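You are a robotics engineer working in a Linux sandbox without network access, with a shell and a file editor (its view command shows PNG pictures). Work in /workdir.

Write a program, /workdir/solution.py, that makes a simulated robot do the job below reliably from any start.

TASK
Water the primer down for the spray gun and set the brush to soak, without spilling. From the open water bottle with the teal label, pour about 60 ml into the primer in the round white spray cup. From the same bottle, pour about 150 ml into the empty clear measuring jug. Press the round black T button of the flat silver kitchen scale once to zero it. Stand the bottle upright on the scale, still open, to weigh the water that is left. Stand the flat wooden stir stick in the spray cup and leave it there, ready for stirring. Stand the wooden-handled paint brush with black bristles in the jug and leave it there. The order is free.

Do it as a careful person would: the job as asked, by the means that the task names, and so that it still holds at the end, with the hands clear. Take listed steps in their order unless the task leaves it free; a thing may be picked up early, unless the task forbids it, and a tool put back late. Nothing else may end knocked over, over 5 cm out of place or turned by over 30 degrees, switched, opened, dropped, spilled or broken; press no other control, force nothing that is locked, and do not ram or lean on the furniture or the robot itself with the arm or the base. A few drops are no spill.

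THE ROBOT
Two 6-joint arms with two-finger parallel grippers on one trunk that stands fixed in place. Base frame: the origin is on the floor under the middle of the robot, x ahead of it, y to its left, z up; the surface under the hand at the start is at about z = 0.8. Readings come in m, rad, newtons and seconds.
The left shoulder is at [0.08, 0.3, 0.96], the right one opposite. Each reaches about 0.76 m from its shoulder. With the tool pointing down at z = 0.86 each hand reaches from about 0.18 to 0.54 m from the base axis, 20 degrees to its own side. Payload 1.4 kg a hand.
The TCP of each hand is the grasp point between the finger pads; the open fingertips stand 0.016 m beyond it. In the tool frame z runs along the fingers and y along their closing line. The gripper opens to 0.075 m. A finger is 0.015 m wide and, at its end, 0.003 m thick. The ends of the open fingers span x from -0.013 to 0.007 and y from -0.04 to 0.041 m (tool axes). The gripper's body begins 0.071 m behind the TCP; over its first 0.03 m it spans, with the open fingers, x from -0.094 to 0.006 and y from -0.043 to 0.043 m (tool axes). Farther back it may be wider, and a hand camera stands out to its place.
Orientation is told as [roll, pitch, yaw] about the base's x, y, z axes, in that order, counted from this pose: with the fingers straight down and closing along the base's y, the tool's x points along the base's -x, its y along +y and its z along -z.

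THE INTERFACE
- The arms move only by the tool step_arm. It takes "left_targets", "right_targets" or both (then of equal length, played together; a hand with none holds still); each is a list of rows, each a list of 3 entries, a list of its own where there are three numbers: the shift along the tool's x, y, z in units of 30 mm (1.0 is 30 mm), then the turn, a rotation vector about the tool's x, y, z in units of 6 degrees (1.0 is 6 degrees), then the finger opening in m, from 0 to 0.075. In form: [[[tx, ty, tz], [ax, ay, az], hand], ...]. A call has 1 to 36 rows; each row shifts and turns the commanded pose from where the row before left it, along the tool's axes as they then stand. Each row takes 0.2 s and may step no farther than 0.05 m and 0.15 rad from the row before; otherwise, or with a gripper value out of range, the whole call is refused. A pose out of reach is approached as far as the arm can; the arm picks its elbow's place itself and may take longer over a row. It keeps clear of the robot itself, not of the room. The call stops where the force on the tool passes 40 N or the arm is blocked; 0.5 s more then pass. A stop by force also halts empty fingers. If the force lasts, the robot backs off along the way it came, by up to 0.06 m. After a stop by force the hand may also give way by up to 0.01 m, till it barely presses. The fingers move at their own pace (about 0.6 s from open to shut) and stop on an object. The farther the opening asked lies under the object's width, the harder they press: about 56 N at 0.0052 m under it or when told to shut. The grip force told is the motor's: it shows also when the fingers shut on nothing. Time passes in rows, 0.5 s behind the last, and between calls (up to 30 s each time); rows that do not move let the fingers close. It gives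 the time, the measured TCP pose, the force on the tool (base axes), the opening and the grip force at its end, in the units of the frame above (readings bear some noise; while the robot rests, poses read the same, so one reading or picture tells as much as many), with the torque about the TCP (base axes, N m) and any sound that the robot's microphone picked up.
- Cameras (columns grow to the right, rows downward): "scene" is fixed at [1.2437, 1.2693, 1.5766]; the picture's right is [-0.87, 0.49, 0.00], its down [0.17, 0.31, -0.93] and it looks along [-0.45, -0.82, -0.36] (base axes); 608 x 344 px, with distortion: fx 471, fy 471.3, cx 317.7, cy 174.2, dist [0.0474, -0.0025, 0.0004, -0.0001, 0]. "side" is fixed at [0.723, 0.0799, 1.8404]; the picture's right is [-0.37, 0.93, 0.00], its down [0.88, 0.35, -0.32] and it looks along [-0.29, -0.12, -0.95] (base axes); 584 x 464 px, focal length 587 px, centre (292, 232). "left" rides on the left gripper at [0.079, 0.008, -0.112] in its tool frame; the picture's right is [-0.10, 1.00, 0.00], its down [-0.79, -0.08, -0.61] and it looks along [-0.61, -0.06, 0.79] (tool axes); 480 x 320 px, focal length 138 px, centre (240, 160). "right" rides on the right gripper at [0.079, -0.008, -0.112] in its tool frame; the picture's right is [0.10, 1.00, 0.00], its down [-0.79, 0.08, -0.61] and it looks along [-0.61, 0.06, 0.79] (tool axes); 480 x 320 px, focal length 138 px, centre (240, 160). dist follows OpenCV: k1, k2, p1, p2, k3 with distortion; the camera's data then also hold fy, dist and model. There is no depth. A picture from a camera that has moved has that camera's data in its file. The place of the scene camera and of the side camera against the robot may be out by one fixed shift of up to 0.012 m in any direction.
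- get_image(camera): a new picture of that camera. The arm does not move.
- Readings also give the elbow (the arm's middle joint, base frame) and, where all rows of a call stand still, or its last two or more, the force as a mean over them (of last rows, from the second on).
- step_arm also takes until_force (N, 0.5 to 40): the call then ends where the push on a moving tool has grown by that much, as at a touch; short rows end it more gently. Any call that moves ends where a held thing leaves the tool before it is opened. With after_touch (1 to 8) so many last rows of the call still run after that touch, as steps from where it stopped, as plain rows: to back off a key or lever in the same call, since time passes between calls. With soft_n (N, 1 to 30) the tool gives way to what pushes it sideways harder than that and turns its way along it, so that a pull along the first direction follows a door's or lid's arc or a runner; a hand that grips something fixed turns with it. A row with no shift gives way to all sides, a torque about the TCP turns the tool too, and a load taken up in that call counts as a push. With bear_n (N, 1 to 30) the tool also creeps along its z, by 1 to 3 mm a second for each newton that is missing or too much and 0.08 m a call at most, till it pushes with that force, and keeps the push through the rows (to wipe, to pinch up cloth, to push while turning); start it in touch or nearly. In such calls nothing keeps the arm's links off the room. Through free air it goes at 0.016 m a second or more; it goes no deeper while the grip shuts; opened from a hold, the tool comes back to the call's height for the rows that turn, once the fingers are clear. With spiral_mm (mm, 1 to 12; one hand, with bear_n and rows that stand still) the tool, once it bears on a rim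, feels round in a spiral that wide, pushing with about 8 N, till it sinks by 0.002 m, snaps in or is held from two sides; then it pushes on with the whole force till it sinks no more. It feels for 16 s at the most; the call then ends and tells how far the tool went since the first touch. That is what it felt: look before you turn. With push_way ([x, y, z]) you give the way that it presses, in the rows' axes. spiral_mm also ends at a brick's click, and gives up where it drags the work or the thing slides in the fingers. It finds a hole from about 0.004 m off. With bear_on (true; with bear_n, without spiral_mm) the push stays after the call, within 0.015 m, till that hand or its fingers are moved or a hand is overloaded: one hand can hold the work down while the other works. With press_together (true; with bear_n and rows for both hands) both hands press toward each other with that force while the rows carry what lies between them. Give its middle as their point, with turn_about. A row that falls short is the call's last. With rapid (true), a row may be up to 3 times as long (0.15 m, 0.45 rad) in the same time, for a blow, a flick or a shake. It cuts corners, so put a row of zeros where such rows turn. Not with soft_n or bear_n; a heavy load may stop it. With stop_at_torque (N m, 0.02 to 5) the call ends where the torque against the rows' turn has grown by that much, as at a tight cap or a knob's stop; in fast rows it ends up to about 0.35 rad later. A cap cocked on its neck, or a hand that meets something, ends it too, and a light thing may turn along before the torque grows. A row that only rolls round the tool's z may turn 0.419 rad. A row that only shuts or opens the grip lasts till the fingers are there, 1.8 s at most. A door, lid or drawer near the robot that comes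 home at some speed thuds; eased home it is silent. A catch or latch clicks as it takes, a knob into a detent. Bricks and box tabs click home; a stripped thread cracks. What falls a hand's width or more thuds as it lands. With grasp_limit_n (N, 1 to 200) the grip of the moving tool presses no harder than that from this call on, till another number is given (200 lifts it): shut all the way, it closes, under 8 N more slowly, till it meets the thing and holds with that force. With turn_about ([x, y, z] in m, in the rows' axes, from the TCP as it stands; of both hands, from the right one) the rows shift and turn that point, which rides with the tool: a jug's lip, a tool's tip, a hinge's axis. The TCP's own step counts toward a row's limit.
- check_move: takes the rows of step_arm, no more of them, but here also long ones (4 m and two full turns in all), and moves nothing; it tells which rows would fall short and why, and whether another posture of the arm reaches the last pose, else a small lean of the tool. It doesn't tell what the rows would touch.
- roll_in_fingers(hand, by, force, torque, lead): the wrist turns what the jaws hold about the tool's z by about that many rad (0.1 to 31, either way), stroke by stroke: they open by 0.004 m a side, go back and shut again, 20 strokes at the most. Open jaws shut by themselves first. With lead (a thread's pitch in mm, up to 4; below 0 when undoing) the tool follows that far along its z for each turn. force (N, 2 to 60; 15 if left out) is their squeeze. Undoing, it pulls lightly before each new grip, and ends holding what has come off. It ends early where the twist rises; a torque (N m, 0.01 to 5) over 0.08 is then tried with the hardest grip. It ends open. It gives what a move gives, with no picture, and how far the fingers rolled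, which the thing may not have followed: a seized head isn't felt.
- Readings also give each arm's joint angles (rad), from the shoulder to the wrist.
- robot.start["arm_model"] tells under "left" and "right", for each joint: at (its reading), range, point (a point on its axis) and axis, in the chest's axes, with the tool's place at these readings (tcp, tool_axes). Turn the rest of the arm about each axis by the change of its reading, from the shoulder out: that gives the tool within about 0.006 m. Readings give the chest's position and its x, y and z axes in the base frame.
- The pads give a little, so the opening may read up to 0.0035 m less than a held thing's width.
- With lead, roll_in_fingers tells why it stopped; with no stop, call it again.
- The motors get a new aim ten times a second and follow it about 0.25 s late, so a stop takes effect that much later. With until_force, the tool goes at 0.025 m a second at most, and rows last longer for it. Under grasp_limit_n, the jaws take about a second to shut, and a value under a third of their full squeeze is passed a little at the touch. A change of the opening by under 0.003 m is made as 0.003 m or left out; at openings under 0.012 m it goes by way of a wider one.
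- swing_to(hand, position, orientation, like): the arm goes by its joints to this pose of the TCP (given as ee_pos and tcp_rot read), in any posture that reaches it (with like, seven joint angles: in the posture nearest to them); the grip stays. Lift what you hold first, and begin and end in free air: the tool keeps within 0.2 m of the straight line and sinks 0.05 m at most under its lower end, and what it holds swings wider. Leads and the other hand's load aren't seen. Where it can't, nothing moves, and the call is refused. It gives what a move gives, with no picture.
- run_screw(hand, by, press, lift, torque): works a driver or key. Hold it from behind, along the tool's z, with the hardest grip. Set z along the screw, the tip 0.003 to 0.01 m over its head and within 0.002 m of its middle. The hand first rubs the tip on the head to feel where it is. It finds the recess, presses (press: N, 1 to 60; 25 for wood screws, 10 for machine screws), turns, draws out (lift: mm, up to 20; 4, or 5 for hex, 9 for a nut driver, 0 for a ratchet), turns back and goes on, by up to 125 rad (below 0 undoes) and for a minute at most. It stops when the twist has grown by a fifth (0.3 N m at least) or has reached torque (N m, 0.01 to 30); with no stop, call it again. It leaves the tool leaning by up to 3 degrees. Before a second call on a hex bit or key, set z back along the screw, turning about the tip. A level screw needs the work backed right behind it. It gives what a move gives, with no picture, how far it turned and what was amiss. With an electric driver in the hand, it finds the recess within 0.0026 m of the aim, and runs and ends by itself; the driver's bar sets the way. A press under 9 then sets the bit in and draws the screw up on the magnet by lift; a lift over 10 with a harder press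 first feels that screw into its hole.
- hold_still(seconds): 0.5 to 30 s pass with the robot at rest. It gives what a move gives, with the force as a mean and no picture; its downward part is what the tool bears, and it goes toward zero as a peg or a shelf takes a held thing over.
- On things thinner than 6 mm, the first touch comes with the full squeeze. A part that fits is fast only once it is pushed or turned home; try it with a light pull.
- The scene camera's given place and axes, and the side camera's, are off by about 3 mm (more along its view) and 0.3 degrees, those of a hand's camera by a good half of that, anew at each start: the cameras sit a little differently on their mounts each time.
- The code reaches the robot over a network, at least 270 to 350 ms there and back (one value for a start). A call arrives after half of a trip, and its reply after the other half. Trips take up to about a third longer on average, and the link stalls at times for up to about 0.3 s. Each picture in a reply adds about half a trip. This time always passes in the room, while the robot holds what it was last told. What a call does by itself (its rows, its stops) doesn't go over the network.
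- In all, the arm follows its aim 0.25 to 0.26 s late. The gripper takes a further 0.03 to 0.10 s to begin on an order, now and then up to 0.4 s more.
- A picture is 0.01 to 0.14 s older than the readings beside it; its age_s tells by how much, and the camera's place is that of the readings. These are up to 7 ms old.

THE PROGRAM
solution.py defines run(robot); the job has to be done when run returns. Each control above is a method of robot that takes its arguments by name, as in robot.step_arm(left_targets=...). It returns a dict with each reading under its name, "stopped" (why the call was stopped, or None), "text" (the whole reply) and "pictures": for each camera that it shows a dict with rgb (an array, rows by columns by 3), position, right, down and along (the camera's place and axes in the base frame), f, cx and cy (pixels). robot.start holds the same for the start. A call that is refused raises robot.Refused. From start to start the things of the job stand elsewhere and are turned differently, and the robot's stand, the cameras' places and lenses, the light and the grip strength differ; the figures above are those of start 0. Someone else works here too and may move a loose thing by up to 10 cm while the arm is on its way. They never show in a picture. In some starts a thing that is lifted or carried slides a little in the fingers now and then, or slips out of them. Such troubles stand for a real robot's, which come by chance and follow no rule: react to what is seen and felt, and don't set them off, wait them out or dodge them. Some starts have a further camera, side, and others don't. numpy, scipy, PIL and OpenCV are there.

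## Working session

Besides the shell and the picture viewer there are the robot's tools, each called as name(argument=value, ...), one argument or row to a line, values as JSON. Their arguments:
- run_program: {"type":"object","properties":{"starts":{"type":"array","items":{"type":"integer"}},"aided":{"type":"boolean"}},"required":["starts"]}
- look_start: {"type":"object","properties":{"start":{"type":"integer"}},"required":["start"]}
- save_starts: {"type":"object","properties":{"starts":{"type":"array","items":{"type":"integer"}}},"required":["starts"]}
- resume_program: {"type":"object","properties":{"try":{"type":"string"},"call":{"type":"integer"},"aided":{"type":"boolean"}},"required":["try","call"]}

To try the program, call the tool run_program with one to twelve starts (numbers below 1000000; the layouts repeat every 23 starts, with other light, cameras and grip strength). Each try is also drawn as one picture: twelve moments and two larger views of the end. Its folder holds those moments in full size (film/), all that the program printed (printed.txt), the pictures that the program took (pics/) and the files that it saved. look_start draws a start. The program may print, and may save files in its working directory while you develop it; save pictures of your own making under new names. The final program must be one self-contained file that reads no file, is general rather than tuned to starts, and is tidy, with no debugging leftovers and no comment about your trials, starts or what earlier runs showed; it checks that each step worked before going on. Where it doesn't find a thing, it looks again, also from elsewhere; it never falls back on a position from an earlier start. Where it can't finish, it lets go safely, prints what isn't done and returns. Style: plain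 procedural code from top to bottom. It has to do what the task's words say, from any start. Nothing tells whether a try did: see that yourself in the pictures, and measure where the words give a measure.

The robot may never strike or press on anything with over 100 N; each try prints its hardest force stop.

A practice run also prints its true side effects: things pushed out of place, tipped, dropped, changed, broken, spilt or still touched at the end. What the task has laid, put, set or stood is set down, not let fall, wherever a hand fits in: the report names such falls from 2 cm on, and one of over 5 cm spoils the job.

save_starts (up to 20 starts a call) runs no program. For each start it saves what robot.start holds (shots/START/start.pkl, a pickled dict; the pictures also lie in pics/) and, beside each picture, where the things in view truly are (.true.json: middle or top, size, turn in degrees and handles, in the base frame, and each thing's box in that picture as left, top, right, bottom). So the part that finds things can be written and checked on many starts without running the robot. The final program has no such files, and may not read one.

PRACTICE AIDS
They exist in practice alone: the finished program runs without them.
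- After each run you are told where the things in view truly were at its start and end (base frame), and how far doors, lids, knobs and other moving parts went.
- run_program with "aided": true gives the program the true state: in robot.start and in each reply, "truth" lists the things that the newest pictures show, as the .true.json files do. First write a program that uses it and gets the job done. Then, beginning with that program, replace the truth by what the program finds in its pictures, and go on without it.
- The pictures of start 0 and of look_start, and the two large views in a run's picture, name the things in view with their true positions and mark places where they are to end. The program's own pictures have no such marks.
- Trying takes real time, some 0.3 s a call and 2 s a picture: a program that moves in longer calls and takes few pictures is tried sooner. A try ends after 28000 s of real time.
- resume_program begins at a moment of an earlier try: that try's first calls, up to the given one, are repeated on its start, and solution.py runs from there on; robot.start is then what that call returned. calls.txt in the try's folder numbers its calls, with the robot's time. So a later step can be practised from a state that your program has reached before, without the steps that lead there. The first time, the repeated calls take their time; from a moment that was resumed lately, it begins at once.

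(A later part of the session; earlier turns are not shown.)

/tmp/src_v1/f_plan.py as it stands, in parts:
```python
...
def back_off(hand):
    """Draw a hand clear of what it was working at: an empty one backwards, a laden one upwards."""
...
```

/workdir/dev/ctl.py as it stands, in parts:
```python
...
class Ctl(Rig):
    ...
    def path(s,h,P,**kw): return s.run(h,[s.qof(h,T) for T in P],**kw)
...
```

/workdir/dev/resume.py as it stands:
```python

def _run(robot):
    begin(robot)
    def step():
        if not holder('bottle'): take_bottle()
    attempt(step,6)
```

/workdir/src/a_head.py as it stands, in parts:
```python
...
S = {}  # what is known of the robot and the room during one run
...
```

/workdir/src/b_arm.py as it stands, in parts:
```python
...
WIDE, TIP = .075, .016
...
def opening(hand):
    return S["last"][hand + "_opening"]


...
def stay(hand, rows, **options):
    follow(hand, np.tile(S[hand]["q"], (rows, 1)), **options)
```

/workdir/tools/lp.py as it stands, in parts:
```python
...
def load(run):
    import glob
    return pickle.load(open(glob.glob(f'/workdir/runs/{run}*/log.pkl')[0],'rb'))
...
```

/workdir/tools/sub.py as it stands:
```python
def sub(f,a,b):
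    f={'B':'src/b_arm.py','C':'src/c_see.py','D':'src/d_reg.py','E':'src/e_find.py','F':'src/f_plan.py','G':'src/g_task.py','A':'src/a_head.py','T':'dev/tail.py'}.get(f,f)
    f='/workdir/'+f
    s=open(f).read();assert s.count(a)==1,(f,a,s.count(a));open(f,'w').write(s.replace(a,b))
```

View /workdir/runs/039_start4613/film.png

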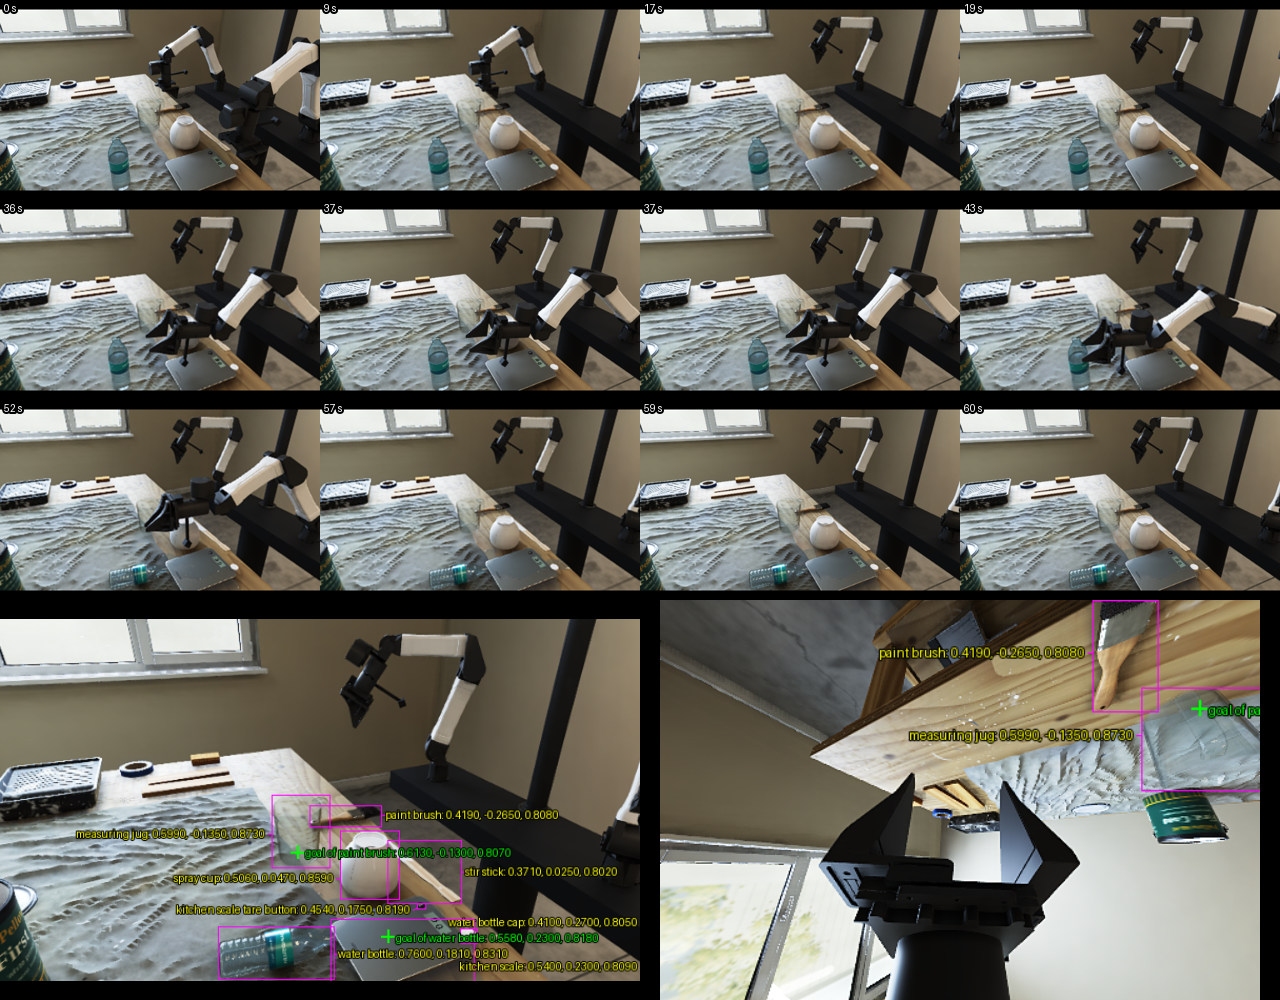

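```bash
cd /workdir && grep -l "left the tool" runs/0{2,3}*/out.txt | tr '\n' ' '; echo; for f in runs/039_start4636 runs/038_start4659 runs/038_start4682; do echo == $f; grep -B4 -A6 -m1 "^ *! .*left the tool" $f/out.txt | grep -v -E 'TROUBLE|survey' | cut -c1-150; done
python - <<'E'
import pickle,glob
for f in sorted(glob.glob('/workdir/runs/0[23]*/log.pkl')):
    try: L=pickle.load(open(f,'rb'))
    except Exception as e: continue
    for i,r in enumerate(L):
        if r.get('stopped') and 'left the tool' in r['stopped']:
            print(f.split('/')[3],i,r['stopped'][:32],[ (round(r[h+'_opening'],4),r[h+'_gripper_force'],r['S'][h]['holds']) for h in ('left','right')], r['left_ee_pos'])
E
```

```text
runs/030_start13/out.txt runs/030_start36/out.txt runs/030_start59/out.txt runs/031_start13/out.txt runs/031_start36/out.txt runs/031_start59/out.txt runs/035_start13/out.txt runs/035_start2313/out.txt runs/035_start36/out.txt runs/038_start4659/out.txt runs/038_start4682/out.txt runs/039_start4613/out.txt runs/039_start4636/out.txt runs/039_start4659/out.txt 
== runs/039_start4636
   l #34 n=9 at [0.776 0.184 0.925] err [ 2 -1  7] [ 0.1 -0.5 -0.3] op 0.0746 0.0 F [-1.7, 0.2, 1.9]
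   l #35 n=1 at [0.776 0.184 0.925] err [1 0 6] [ 0.2 -0.4 -0.1] op 0.0547 9.1 F [-0.4, -0.1, 2.5]
   l #36 n=3 at [0.776 0.184 0.925] err [1 0 6] [ 0.2 -0.4 -0.1] op 0.0546 9.0 F [-0.3, 0.5, 2.4]
   l #37 n=5 at [0.776 0.184 0.925] err [2 0 8] [ 0.  -1.2 -0. ] op 0.0546 9.3 F [11.7, -2.3, -2.5]
 ! 38 ['stopped in row 9 (left hand): the held thing left the tool; the commanded pose is now the measured one']
> recover #39 t=95.1 real=213
 plan [0.092 0.03 ] cost 1.38
   l #39 n=12 at [0.674 0.203 1.055] err [ 2  1 -5] [-0.  -0.5  0.2] op 0.0 0.0 F [5.0, -0.6, 0.9]
 > park left #40 t=98.5 real=217
    l #40 n=22 at [0.29 0.45 1.05] err [-3 -4 -8] [-0.5 -0.3  0.8] op 0.0 0.1 F [2.3, -0.4, 2.7]
== runs/038_start4659
   l #50 n=8 at [0.759 0.176 0.925] err [-1  0  0] [ 0.2 -0.  -0.3] op 0.0745 0.0 F [-4.5, 0.5, 1.5]
   l #51 n=1 at [0.759 0.176 0.925] err [-1 -2  0] [ 0.3  0.1 -0.3] op 0.0551 10.3 F [-2.0, 0.4, 3.0]
   l #52 n=3 at [0.759 0.176 0.925] err [-1  0  0] [ 0.3  0.1 -0.2] op 0.0547 8.6 F [-3.9, 0.2, 1.1]
   l #53 n=5 at [0.759 0.176 0.925] err [ 0 -1  2] [ 0.3 -0.3 -0.2] op 0.0547 9.1 F [5.6, -0.8, -2.7]
 ! 54 ['stopped in row 9 (left hand): the held thing left the tool; the commanded pose is now the measured one']
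> recover #55 t=133.2 real=241
 plan [0.045 0.056] cost 1.23
   l #55 n=10 at [0.704 0.186 1.076] err [ 1 -1 -5] [-0.  -0.1 -0.2] op 0.0 0.0 F [11.2, -3.0, 1.2]
 > park left #56 t=136.2 real=245
    l #56 n=23 at [0.29 0.45 1.05] err [-3 -3 -7] [-0.4 -0.4  0.8] op 0.0 0.1 F [2.4, 0.7, 2.6]
== runs/038_start4682
    l #15 n=1 at [0.816 0.175 0.937] err [-1 -2 -5] [ 0.4 -0.  -0.6] op 0.0574 1.7 F [-0.1, -0.3, -0.3]
    l #16 n=4 at [0.798 0.178 0.948] err [-3 -2  8] [ 0.3 -0.  -0.4] op 0.0544 8.5 F [-17.5, 4.0, 2.6]
    l #17 n=1 at [0.798 0.178 0.948] err [-4 -2 -1] [ 0.5  1.2 -0.5] op 0.0544 9.4 F [-18.2, 2.7, 2.1]
    l #18 n=3 at [0.798 0.178 0.948] err [-3 -2 -1] [ 0.5  1.2 -0.5] op 0.0544 8.8 F [-18.3, 2.5, 1.0]
  ! 19 ['stopped in row 15 (left hand): the held thing left the tool; the commanded pose is now the measured one']
> recover #20 t=53.7 real=92
 plan [0.092 0.005] cost 1.10
   l #20 n=12 at [0.676 0.197 0.978] err [ 1  0 -9] [0.2 1.2 0. ] op 0.0 17.2 F [4.6, -0.6, -2.2]
 > park left #21 t=57.2 real=99
030_start13 32 stopped in row 1 (left hand): th [(0.0184, 0.3, None), (0.0749, 0.1, None)] [0.8264, 0.1749, 0.8977]
030_start36 32 stopped in row 1 (left hand): th [(0.0161, 0.2, None), (0.075, 0.0, None)] [0.8255, 0.1743, 0.9062]
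030_start59 26 stopped in row 10 (left hand): t [(0.0211, 0.1, 'bottle'), (0.0751, 0.1, None)] [0.8268, 0.1771, 1.0344]
031_start13 22 stopped in row 9 (left hand): th [(0.0212, 0.0, 'bottle'), (0.0749, 0.2, None)] [0.8137, 0.1761, 0.9689]
031_start36 18 stopped in row 1 (left hand): th [(0.0302, 0.1, None), (0.075, 0.0, None)] [0.8201, 0.1753, 0.9194]
031_start59 22 stopped in row 10 (left hand): t [(0.0282, 0.1, 'bottle'), (0.0751, 0.1, None)] [0.8128, 0.1722, 0.9721]
035_start13 18 stopped in row 7 (left hand): th [(0.0184, 0.1, None), (0.0749, 0.0, None)] [0.8, 0.1783, 0.9776]
035_start2313 18 stopped in row 4 (left hand): th [(0.0093, 0.1, None), (0.075, 0.1, None)] [0.827, 0.1712, 0.9307]
035_start36 18 stopped in row 7 (left hand): th [(0.0151, 0.1, None), (0.075, 0.0, None)] [0.8002, 0.171, 0.951]
038_start4659 54 stopped in row 9 (left hand): th [(0.0414, 0.1, 'bottle'), (0.0749, 0.0, None)] [0.7715, 0.182, 1.0093]
038_start4682 19 stopped in row 15 (left hand): t [(0.0347, 0.0, 'bottle'), (0.0751, 0.0, None)] [0.7781, 0.1813, 0.978]
039_start4613 15 stopped in row 1 (left hand): th [(0.0521, 4.6, None), (0.0749, 0.0, None)] [0.8201, 0.1743, 0.856]
039_start4613 16 stopped in row 19 (left hand): t [(0.0243, 0.0, None), (0.0749, 0.1, None)] [0.7304, 0.1897, 1.005]
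039_start4636 38 stopped in row 9 (left hand): th [(0.0295, 0.0, 'bottle'), (0.075, 0.1, None)] [0.7861, 0.1815, 1.0138]
039_start4659 16 stopped in row 3 (left hand): th [(0.0277, 0.0, None), (0.0749, 0.0, None)] [0.8094, 0.1767, 0.9568]
```

```bash
cd /workdir && python - <<'E'
import sys; sys.path.insert(0,'tools')
from sub import sub
sub('G','''            S[hand].update(holds=None, load=0.0)
        back_off(hand)
''','''            S[hand].update(holds=None, load=0.0)
        if not S[hand]["holds"] and not S[hand]["gap"]:  # shut fingers might drag something along
            stay(hand, 1, gap=min(opening(hand) + .025, WIDE))
        back_off(hand)
''')
E
mv dev/resume.py /tmp/resume_fetch.py; ./mk.sh; cat src/c_see.py src/d_reg.py; sed -n 1,3p src/e_find.py
```

```text
1588 solution.py
# ---------------------------------------------------------------- the things' shapes

# Round things as (height, radius), flat ones as (place along the length, half width).
PROFILE = {
    "bottle": np.array([[0, .026], [.008, .0305], [.04, .0305], [.058, .028], [.076, .0305], [.125, .0305],
                        [.14, .030], [.155, .0268], [.17, .0195], [.181, .013], [.199, .013]]),
    "cup": np.array([[0, .048], [.006, .058], [.016, .0635], [.032, .0655], [.055, .0635], [.075, .058],
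                     [.092, .050], [.105, .040], [.11, .038], [.119, .038]]),
    "jug": np.array([[0, .047], [.004, .049], [.145, .059]]),
    "stick": np.array([[-.1525, .014], [-.125, .014], [-.09, .0105], [-.055, .014], [.017, .014], [.1525, .014]]),
    "brush": np.array([[-.11, .005], [-.1, .0125], [-.08, .015], [-.06, .013], [-.035, .0095], [-.02, .012],
                       [0, .02], [.014, .0245], [.052, .0255], [.11, .0255]]),
}
ROUND = ("bottle", "cup", "jug")
THICK = {"stick": .0035, "brush": .016, "scale": .018}
LABEL = (.075, .12)
CUP_MOUTH = .031
DISPLAY, BUTTON, PAN = (0, -.086, .018), (.055, -.086, .020), (0, .018, .018)


def edge(points, look, gap=.006):
    """Probes along a line: place, direction, inward direction, and how the inside differs.

    look weighs (brighter, warmer, greener, any contrast); seen from above, the inside is on the left.
    """
    points = np.asarray(points, float)
    run = np.r_[0, np.cumsum(norm(np.diff(points, axis=0)))]
    knots = np.linspace(0, run[-1], max(2, round(run[-1] / gap)) + 1)
    ends = stack(*(np.interp(knots, run, axis) for axis in points.T))
    way = np.diff(ends, axis=0)
    inward = np.cross(UP, way)
    return np.c_[(ends[1:] + ends[:-1]) / 2, way, inward, np.tile(look, (len(way), 1))]


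def ring(radius, z, look, x=0, y=0, arc=(0, 2 * np.pi), gap=.005):
    a = np.linspace(*arc, 60)
    return edge(stack(x + radius * np.cos(a), y + radius * np.sin(a), z), look, gap=gap)


def box(x, y, half_x, half_y, z, look, gap=.006):
    corners = np.array([[-1, -1], [1, -1], [1, 1], [-1, 1], [-1, -1]]) * (half_x, half_y) + (x, y)
    return np.vstack([edge(stack(*corners[i:i + 2].T, z), look, gap=gap) for i in range(4)])


def flanks(profile, z, look):
    """Both long sides of a stretch of a flat thing."""
    x, half = profile.T
    return np.vstack([edge(stack(x, -half, z), look), edge(stack(x, half, z)[::-1], look)])


def silhouette(profile, eye, low, high, look):
    """The outline of a round thing between two heights, seen from eye in its own frame."""
    z = np.arange(low + .002, high, .004)
    below, radius, above = (np.interp(z + dz, *profile.T) for dz in (-.002, 0, .002))
    slope = (above - below) / .004
    cosine = (radius + slope * (eye[2] - z)) / (np.hypot(*eye[:2]) + 1e-9)
    z, radius, slope, cosine = (v[abs(cosine) < .98] for v in (z, radius, slope, cosine))
    probes = []
    for side in (-1, 1):
        a = np.arctan2(eye[1], eye[0]) + side * np.arccos(cosine)
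        place = stack(radius * np.cos(a), radius * np.sin(a), z)
        inward = stack(-np.cos(a), -np.sin(a), slope)
        way = np.cross(inward, place - eye)
        size = .004 / np.sqrt(1 - cosine ** 2) / norm(way)
        probes.append(np.c_[place, way * size[:, None], inward * .004, np.tile(look, (len(z), 1))])
    return np.vstack(probes)


def outline(name, eye=None):
    """The edges of a thing; without an eye, the level ones that show from above."""
    profile = PROFILE.get(name)
    if name == "stick":
        z, bare, white = THICK[name], np.array([.4, 0, 0, .6]), np.array([.7, -.3, 0, 0])
        if holder(name):  # in the air, it may be darker than what is behind it
            bare = white = np.array([0, 0, 0, 1])
        parts = [flanks(profile[:5], z, bare), flanks(profile[4:], z, white),
                 edge([(.1525, -.014, z), (.1525, .014, z)], 2 * white, gap=.004),
                 edge([(.017, .014, z), (.017, -.014, z)], (0, -1.5, 0, 0), gap=.004),
                 edge([(-.1525, .014, z), (-.1525, -.014, z)], 2 * bare, gap=.004)]
    elif name == "brush":
        z = .011
        parts = [flanks(profile[:8], z, (0, .2, 0, .8)), flanks(profile[7:9], z, (0, -.3, 0, .7)),
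                 flanks(profile[8:], z, (-1, 0, 0, 0)),
                 edge([(.11, -.025, z), (.11, .025, z)], (-1, 0, 0, 0)),
                 edge([(.052, .025, z), (.052, -.025, z)], (-1, 0, 0, 0)),
                 edge([(.014, .024, z), (.014, -.024, z)], (0, -1.5, 0, 0))]
    elif name == "scale":
        z = THICK[name]
        sides = box(0, 0, .085, .11, z, (0, 0, 0, .6), gap=.01)
        parts = [sides[(abs(sides[:, 0]) < .07) | (abs(sides[:, 1]) < .095)],
                 box(*DISPLAY[:2], .03, .012, z, (0, 0, 1, 0)),
                 ring(.009, z + .001, (-1.5, 0, 0, 0), *BUTTON[:2], gap=.004)]
    elif name == "cup":
        white = (.5, -.3, 0, .2)
        parts = [ring(CUP_MOUTH, .119, (-.6, 0, 0, .4))]
        if eye is None:
            parts.append(ring(.0655, .035, white))
        else:
            far = np.arctan2(eye[1], eye[0]) + np.pi
            parts += [silhouette(profile, eye, 0, .119, white), ring(.038, .119, white, arc=(far - 1.4, far + 1.4)),
                      ring(.061, .01, white, arc=(far + 2.2, far + 4.1))]
    elif name == "jug":
        parts = [ring(.059, .145, (-.5, 0, 0, .5)), ring(.046, .003, (.3, 0, 0, .4))]
        if eye is not None:
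            parts.append(silhouette(profile, eye, .004, .145, (-.2, 0, 0, .8)))
    else:
        teal, clear = (0, -1.3, .4, .3), (-.2, -.3, 0, .5)
        if eye is None:
            parts = [ring(.031, z, (-.4, -.6, 0, 0)) for z in (.06, .12)] + [ring(.0135, .19, (0, 0, 0, .5))]
        else:
            near = np.arctan2(eye[1], eye[0])
            if norm(eye) < .5:  # from close by, the glancing light eats the outermost rim
                profile = profile - (0, .0018)
            parts = [silhouette(profile, eye, *LABEL, teal), silhouette(profile, eye, .004, LABEL[0], clear),
                     silhouette(profile, eye, LABEL[1], .199, clear), ring(.013, .199, (0, 0, 0, .7), gap=.004),
                     ring(.028, .003, clear, arc=(near - 1.4, near + 1.4))]
            for z, way in zip(LABEL, (1, -1)):
                band = ring(.0305, z, teal, arc=(near - 1.2, near + 1.2))
                band[:, 6:9] = (0, 0, .004 * way)
                parts.append(band)
    return np.vstack(parts)


# ---------------------------------------------------------------- pictures

def blur(image, sigma):
    return cv2.GaussianBlur(image, (0, 0), sigma)


def pixels(view, points, T=None):
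    """Where points show in a picture; those behind the camera land far outside it."""
    T = view["T"] if T is None else T
    x, y, z = np.moveaxis((points - T[:3, 3]) @ T[:3, :3], -1, 0)
    x, y = x / np.maximum(z, 1e-4), y / np.maximum(z, 1e-4)
    if "dist" in view:
        k1, k2, p1, p2, k3 = view["dist"]
        r2 = np.minimum(x * x + y * y, 2)
        k = 1 + r2 * (k1 + r2 * (k2 + r2 * k3))
        x, y = x * k + 2 * p1 * x * y + p2 * (r2 + 2 * x * x), y * k + p1 * (r2 + 2 * y * y) + 2 * p2 * x * y
    uv = stack(view["f"] * x + view["cx"] - .5, view.get("fy", view["f"]) * y + view["cy"] - .5)
    return np.clip(uv, -9999, 9999)


def sample(image, uv):
    """The image's values at the pixels uv (rows by columns by 2), zero outside it."""
    return cv2.remap(image, np.ascontiguousarray(uv, np.float32), None, cv2.INTER_LINEAR)


def in_picture(view, uv):
    rows, columns = view["rgb"].shape[:2]
    return (uv[..., 0] > 1) & (uv[..., 0] < columns - 2) & (uv[..., 1] > 1) & (uv[..., 1] < rows - 2)


def contrasts(rgb, sigma=.9):
    """Locally normalised gradients: of brightness, warmth and greenness, and one without sign."""
    r, g, b = np.moveaxis(blur(np.log(rgb.astype(np.float32) + 10), sigma), -1, 0)
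    fields, unsigned = [], 0
    for channel, weight in (((r + g + b) / 3, .8), (r - b, .5), (g - (r + b) / 2, 0)):
        gy, gx = np.gradient(channel)
        power = gx * gx + gy * gy
        size = np.sqrt(.6 * power + blur(power, 3) + 2 * np.median(power[power > 0]))
        gx, gy = gx / size, gy / size
        fields += [gx, gy]
        unsigned = unsigned + weight * np.stack([gx * gx - gy * gy, 2 * gx * gy])
    return np.dstack(fields + list(unsigned))


def wanted(normal, look):
    """The weights of the contrast fields for edges with these inward normals and looks."""
    x, y = normal[..., 0], normal[..., 1]
    return np.repeat(look, 2, -1) * stack(x, y, x, y, x, y, x * x - y * y, 2 * x * y)


def hidden(view, points):
    """Which points lie behind the robot or what it holds."""
    spheres = np.vstack([view["robot"], *view["loads"]])
    centre, radius = spheres[:, :3] - view["T"][:3, 3], spheres[:, 3]
    rays = points - view["T"][:3, 3]
    along = rays @ centre.T / norm(rays)[:, None]
    across = norm(centre) ** 2 - along ** 2
    return ((across < (radius + .002) ** 2) & (along > .03) & (along < norm(rays)[:, None])).any(1)


REACH, GRAIN = 30, .5  # how far and how finely, in pixels, an edge is sought across its line


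def edge_scores(view, probes, T, frame):
    """For each visible probe: its score across the edge, its weight, and its motion with frame."""
    if "contrasts" not in view:
        view["contrasts"] = contrasts(view["rgb"])
    place, ahead, inside = (carry(T, probes[:, :3] + d) for d in (0, probes[:, 3:6], probes[:, 6:9]))
    uv = pixels(view, place)
    way = pixels(view, ahead) - uv
    normal = way[:, ::-1] * (1, -1) / (norm(way)[:, None] + 1e-9)
    normal *= np.sign(((pixels(view, inside) - uv) * normal).sum(1))[:, None]
    weight = np.minimum(norm(way) / 4, 1) * (in_picture(view, uv) & ~hidden(view, place))
    nudged = pixels(view, carry(frame @ twist(1e-4 * np.eye(6)) @ inv(frame), place))
    motion = ((nudged - uv) * normal).sum(-1).T / 1e-4
    across = uv[:, None] + np.arange(-REACH, REACH + GRAIN, GRAIN)[:, None] * normal[:, None]
    fields = np.dstack([sample(view["contrasts"][..., i:i + 4].copy(), across) for i in (0, 4)])
    score = (fields * wanted(normal, probes[:, 9:])[:, None]).sum(-1) * weight[:, None]
    seen = weight > 0
    return score[seen], (weight * abs(probes[:, 9:]).sum(1))[seen], motion[seen]


def fit(views, name, guess, spread, frame=None):
    """Move a thing from its guessed pose till its edges lie on those in the views.

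    spread is how far the guess may be off, as shifts and turns of frame (the thing's own by default).
    Gives the pose, how well the edges match (up to about 1), and how much of them was in view.
    """
    frame = guess if frame is None else frame
    spread, rng = np.asarray(spread, float), np.random.default_rng(0)
    best, width = np.zeros(6), np.eye(6)
    for _ in range(3):
        moved = frame @ twist(best * spread)
        T = moved @ inv(frame) @ guess
        parts = [edge_scores(v, outline(name, (inv(T) @ v["T"])[:3, 3]), T, moved) for v in views]
        score, weight, motion = (np.concatenate(p) for p in zip(*parts))
        if weight.sum() < 3:
            return guess, 0.0, 0.0
        motion, origin, index = motion * spread / GRAIN, best, np.arange(len(score))
        for _ in range(4):
            tries = np.vstack([best, rng.multivariate_normal(best, width, 1500)])
            offsets = (tries - origin) @ motion.T
            smooth = gaussian_filter1d(score, max(.5, .15 * np.median(offsets.std(0))), axis=1)
            column = np.clip(offsets + REACH / GRAIN, 0, score.shape[1] - 1.001)
            low, part = column.astype(int), column % 1
            match = (smooth[index, low] * (1 - part) + smooth[index, low + 1] * part).sum(1)
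            order = np.argsort((tries ** 2).sum(1) / 2 - match)
            best = tries[order[:5]].mean(0)
            away = tries[order[:60]] - best
            width = away.T @ away / len(away) + 1e-5 * np.eye(6)
    return frame @ twist(best * spread) @ inv(frame) @ guess, match[order[0]] / weight.sum(), weight.sum()


CELL = .002
BENCH = stack(*np.meshgrid(np.arange(.16, 1.04, CELL), np.arange(-.66, .7, CELL)), TABLE)


def candidates(view, name, count, allowed):
    """The likeliest poses of a thing on the allowed cells of the bench, from one picture."""
    probes, margin, maps = outline(name), 80, {}
    levels = {}
    for z in np.unique(probes[:, 2].round(2)):
        uv = pixels(view, BENCH + (0, 0, z))
        seen = cv2.erode(in_picture(view, uv).astype(np.uint8), np.ones((7, 7)))
        fields = contrasts(sample(view["rgb"], uv), 1.2) * seen[..., None]
        levels[z] = np.pad(fields, ((margin, margin), (margin, margin), (0, 0)))
    yaws = np.zeros(1) if name in ROUND else np.arange(0, 360, 2.5) * DEG
    rows, columns = BENCH.shape[:2]
    total = np.zeros((len(yaws),) + BENCH[::2, ::2].shape[:2], np.float32)
    for k, yaw in enumerate(yaws):
        cells = (carry(turn(z=yaw), probes[:, :3]) / CELL).round().astype(int) + margin
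        ways = ((np.arctan2(probes[:, 7], probes[:, 6]) + yaw) / (20 * DEG)).round() % 18
        for probe, (column, row, _), way in zip(probes, cells, ways):
            key = (probe[2].round(2), way, *probe[9:])
            if key not in maps:
                normal = np.array([np.cos(way * 20 * DEG), np.sin(way * 20 * DEG)])
                maps[key] = levels[key[0]] @ wanted(normal, probe[9:]).astype(np.float32)
            total[k] += maps[key][row:row + rows:2, column:column + columns:2]
    best, poses = np.where(allowed[::2, ::2], total.max(0), -1e9), []
    for _ in range(count):
        row, column = np.unravel_index(best.argmax(), best.shape)
        poses.append(shift(*BENCH[2 * row, 2 * column]) @ turn(z=yaws[total[:, row, column].argmax()]))
        best[max(row - 4, 0):row + 5, max(column - 4, 0):column + 5] = -1e9
    return poses


def on_bench(name, size):
    """The spread of a thing that lies or stands level."""
    return (size, size, 0, 0, 0, 0 if name in ROUND else 6 * size)




# ---------------------------------------------------------------- setting the cameras right

def view_of(camera, picture):
    """A picture with its camera's corrected pose and the robot as it stands."""
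    T = shift(*picture["position"])
    T[:3, :3] = Rotation.from_matrix(stack(picture["right"], picture["down"], picture["along"])).as_matrix()
    correction = tool(camera) @ inv(reading(camera)) if camera in HANDS else S["fixed"][camera]
    robot = np.vstack([body(hand, tool(hand), opening(hand)) for hand in HANDS])
    loads = [placed(tool(hand), load_of(hand)) for hand in HANDS if S[hand]["holds"]]
    return {**picture, "T": correction @ T, "robot": robot, "loads": loads}


def look(camera):
    return view_of(camera, S["robot"].get_image(camera=camera)["pictures"][camera])


def flatten(view, T):
    """The bench's brightness as a camera at T shows it, and where that is of use."""
    grey = view["rgb"].astype(np.float32).mean(2)
    if "plain" not in view:
        rows, columns = np.mgrid[2:len(grey):4, 2:len(grey.T):4]
        far = 3 * stack((columns - view["cx"]) / view["f"], (rows - view["cy"]) / view["f"], 1)
        free = ~hidden(view, carry(view["T"], far.reshape(-1, 3))).reshape(rows.shape)
        free = cv2.erode(cv2.resize(free.astype(np.uint8), grey.shape[::-1]), np.ones((9, 9)))
        lit = (grey > np.median(grey) / 3) & (grey < 252)
        view["plain"] = cv2.erode(free * lit, np.ones((3, 3)), borderValue=0)
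    uv, depth = pixels(view, BENCH, T), (BENCH - T[:3, 3]) @ T[:3, 2]
    sharp = depth ** 2 < .008 * view["f"] * (T[2, 3] - TABLE)
    return sample(blur(np.log(grey + 8), .5), uv), (sample(view["plain"], uv) * sharp).astype(np.float32)


def pattern(brightness, use, sigma):
    """The bench's grain at one scale, evened out for contrast."""
    def mean(image, width):
        return blur(image * use, width) / (blur(use, width) + 1e-4)
    band = mean(brightness, sigma) - mean(brightness, 3 * sigma)
    return np.clip(band / np.sqrt(mean(band ** 2, 5 * sigma) + .006 ** 2), -1.6, 1.6) * use


def register(view, pivot, reach, swing):
    """The correction that lays a picture's bench on the reference picture's, and how well it does.

    The camera may be shifted by about reach and turned about pivot by about swing.
    """
    rng, spread = np.random.default_rng(0), np.repeat([reach, swing], 3)
    best, match = np.zeros(6), 0.0

    def correction(d):
        return shift(*pivot) @ twist(d * spread) @ shift(*-pivot)

    for sigma in (3, 2, 1.2):
        T = correction(best) @ view["T"]
        brightness, use = flatten(view, T)
        shared = np.flatnonzero(use * S["bench"][1])
        if len(shared) < 1500:
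            return np.eye(4), 0.0
        odds = 1 / norm(BENCH.reshape(-1, 3)[shared] - T[:3, 3])
        chosen = rng.choice(shared, min(len(shared) // 2, 8000), replace=False, p=odds / odds.sum())
        points, seen = BENCH.reshape(-1, 3)[chosen], pattern(brightness, use, sigma)
        known = pattern(*S["bench"], sigma).ravel()[chosen]

        def shown(d, count=None):
            rays = carry(T @ inv(correction(d) @ view["T"]), points[:count]) - T[:3, 3]
            spots = T[:2, 3] + rays[..., :2] * (TABLE - T[2, 3]) / np.minimum(rays[..., 2:], -1e-3)
            return sample(seen, (spots - BENCH[0, 0, :2]) / CELL)

        starts, results = best[None], []
        if sigma == 3:
            starts = rng.normal(0, .7, (3000, 6))
            starts = starts[np.argsort(shown(starts, 700) @ -known[:700])[:6]]
        nudge = np.diag(np.repeat([.0005, .002], 3) / spread)
        for d in starts:
            for _ in range(10):
                values = shown(d + np.vstack([np.zeros(6), nudge, -nudge]))
                miss, slope = values[0] - known, (values[1:7] - values[7:]) / (2 * nudge.diagonal()[:, None])
                weighted = slope * (values[0] != 0) / (1 + (miss / .7) ** 2) ** 2 * .12 / sigma ** 2
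                d = d - np.linalg.solve(weighted @ slope.T + np.eye(6), 1.5 * weighted @ miss + d)
            results.append((values[0] @ known / (norm(values[0]) * norm(known) + 1e-9), d))
        match, best = max(results, key=lambda result: result[0])
    return correction(best), match


def calibrate(hand, view, read):
    """Learn from a hand's picture of the bench how its wrist and its place differ from the reading, read."""
    arm, q = S[hand], solve(hand, read)
    T = tool(hand, q)
    correction, match = register(view, T[:3, 3], *((.007, .012) if arm["sure"] else (.008, .07)))
    if match > (.3 if arm["sure"] else .17):
        T, view["T"] = correction @ T, correction @ view["T"]
        view["robot"] = placed(correction, view["robot"])
        bend, side, roll = Rotation.from_matrix((inv(links(hand, q)[1]) @ T)[:3, :3]).as_euler("YXZ")
        arm["skew"] = np.r_[q[:3], bend - CROOK, -side, roll] - q
        arm["offset"], arm["sure"] = (T - links(hand, q + arm["skew"])[-1])[:3, 3], True


# ---------------------------------------------------------------- finding the things
```

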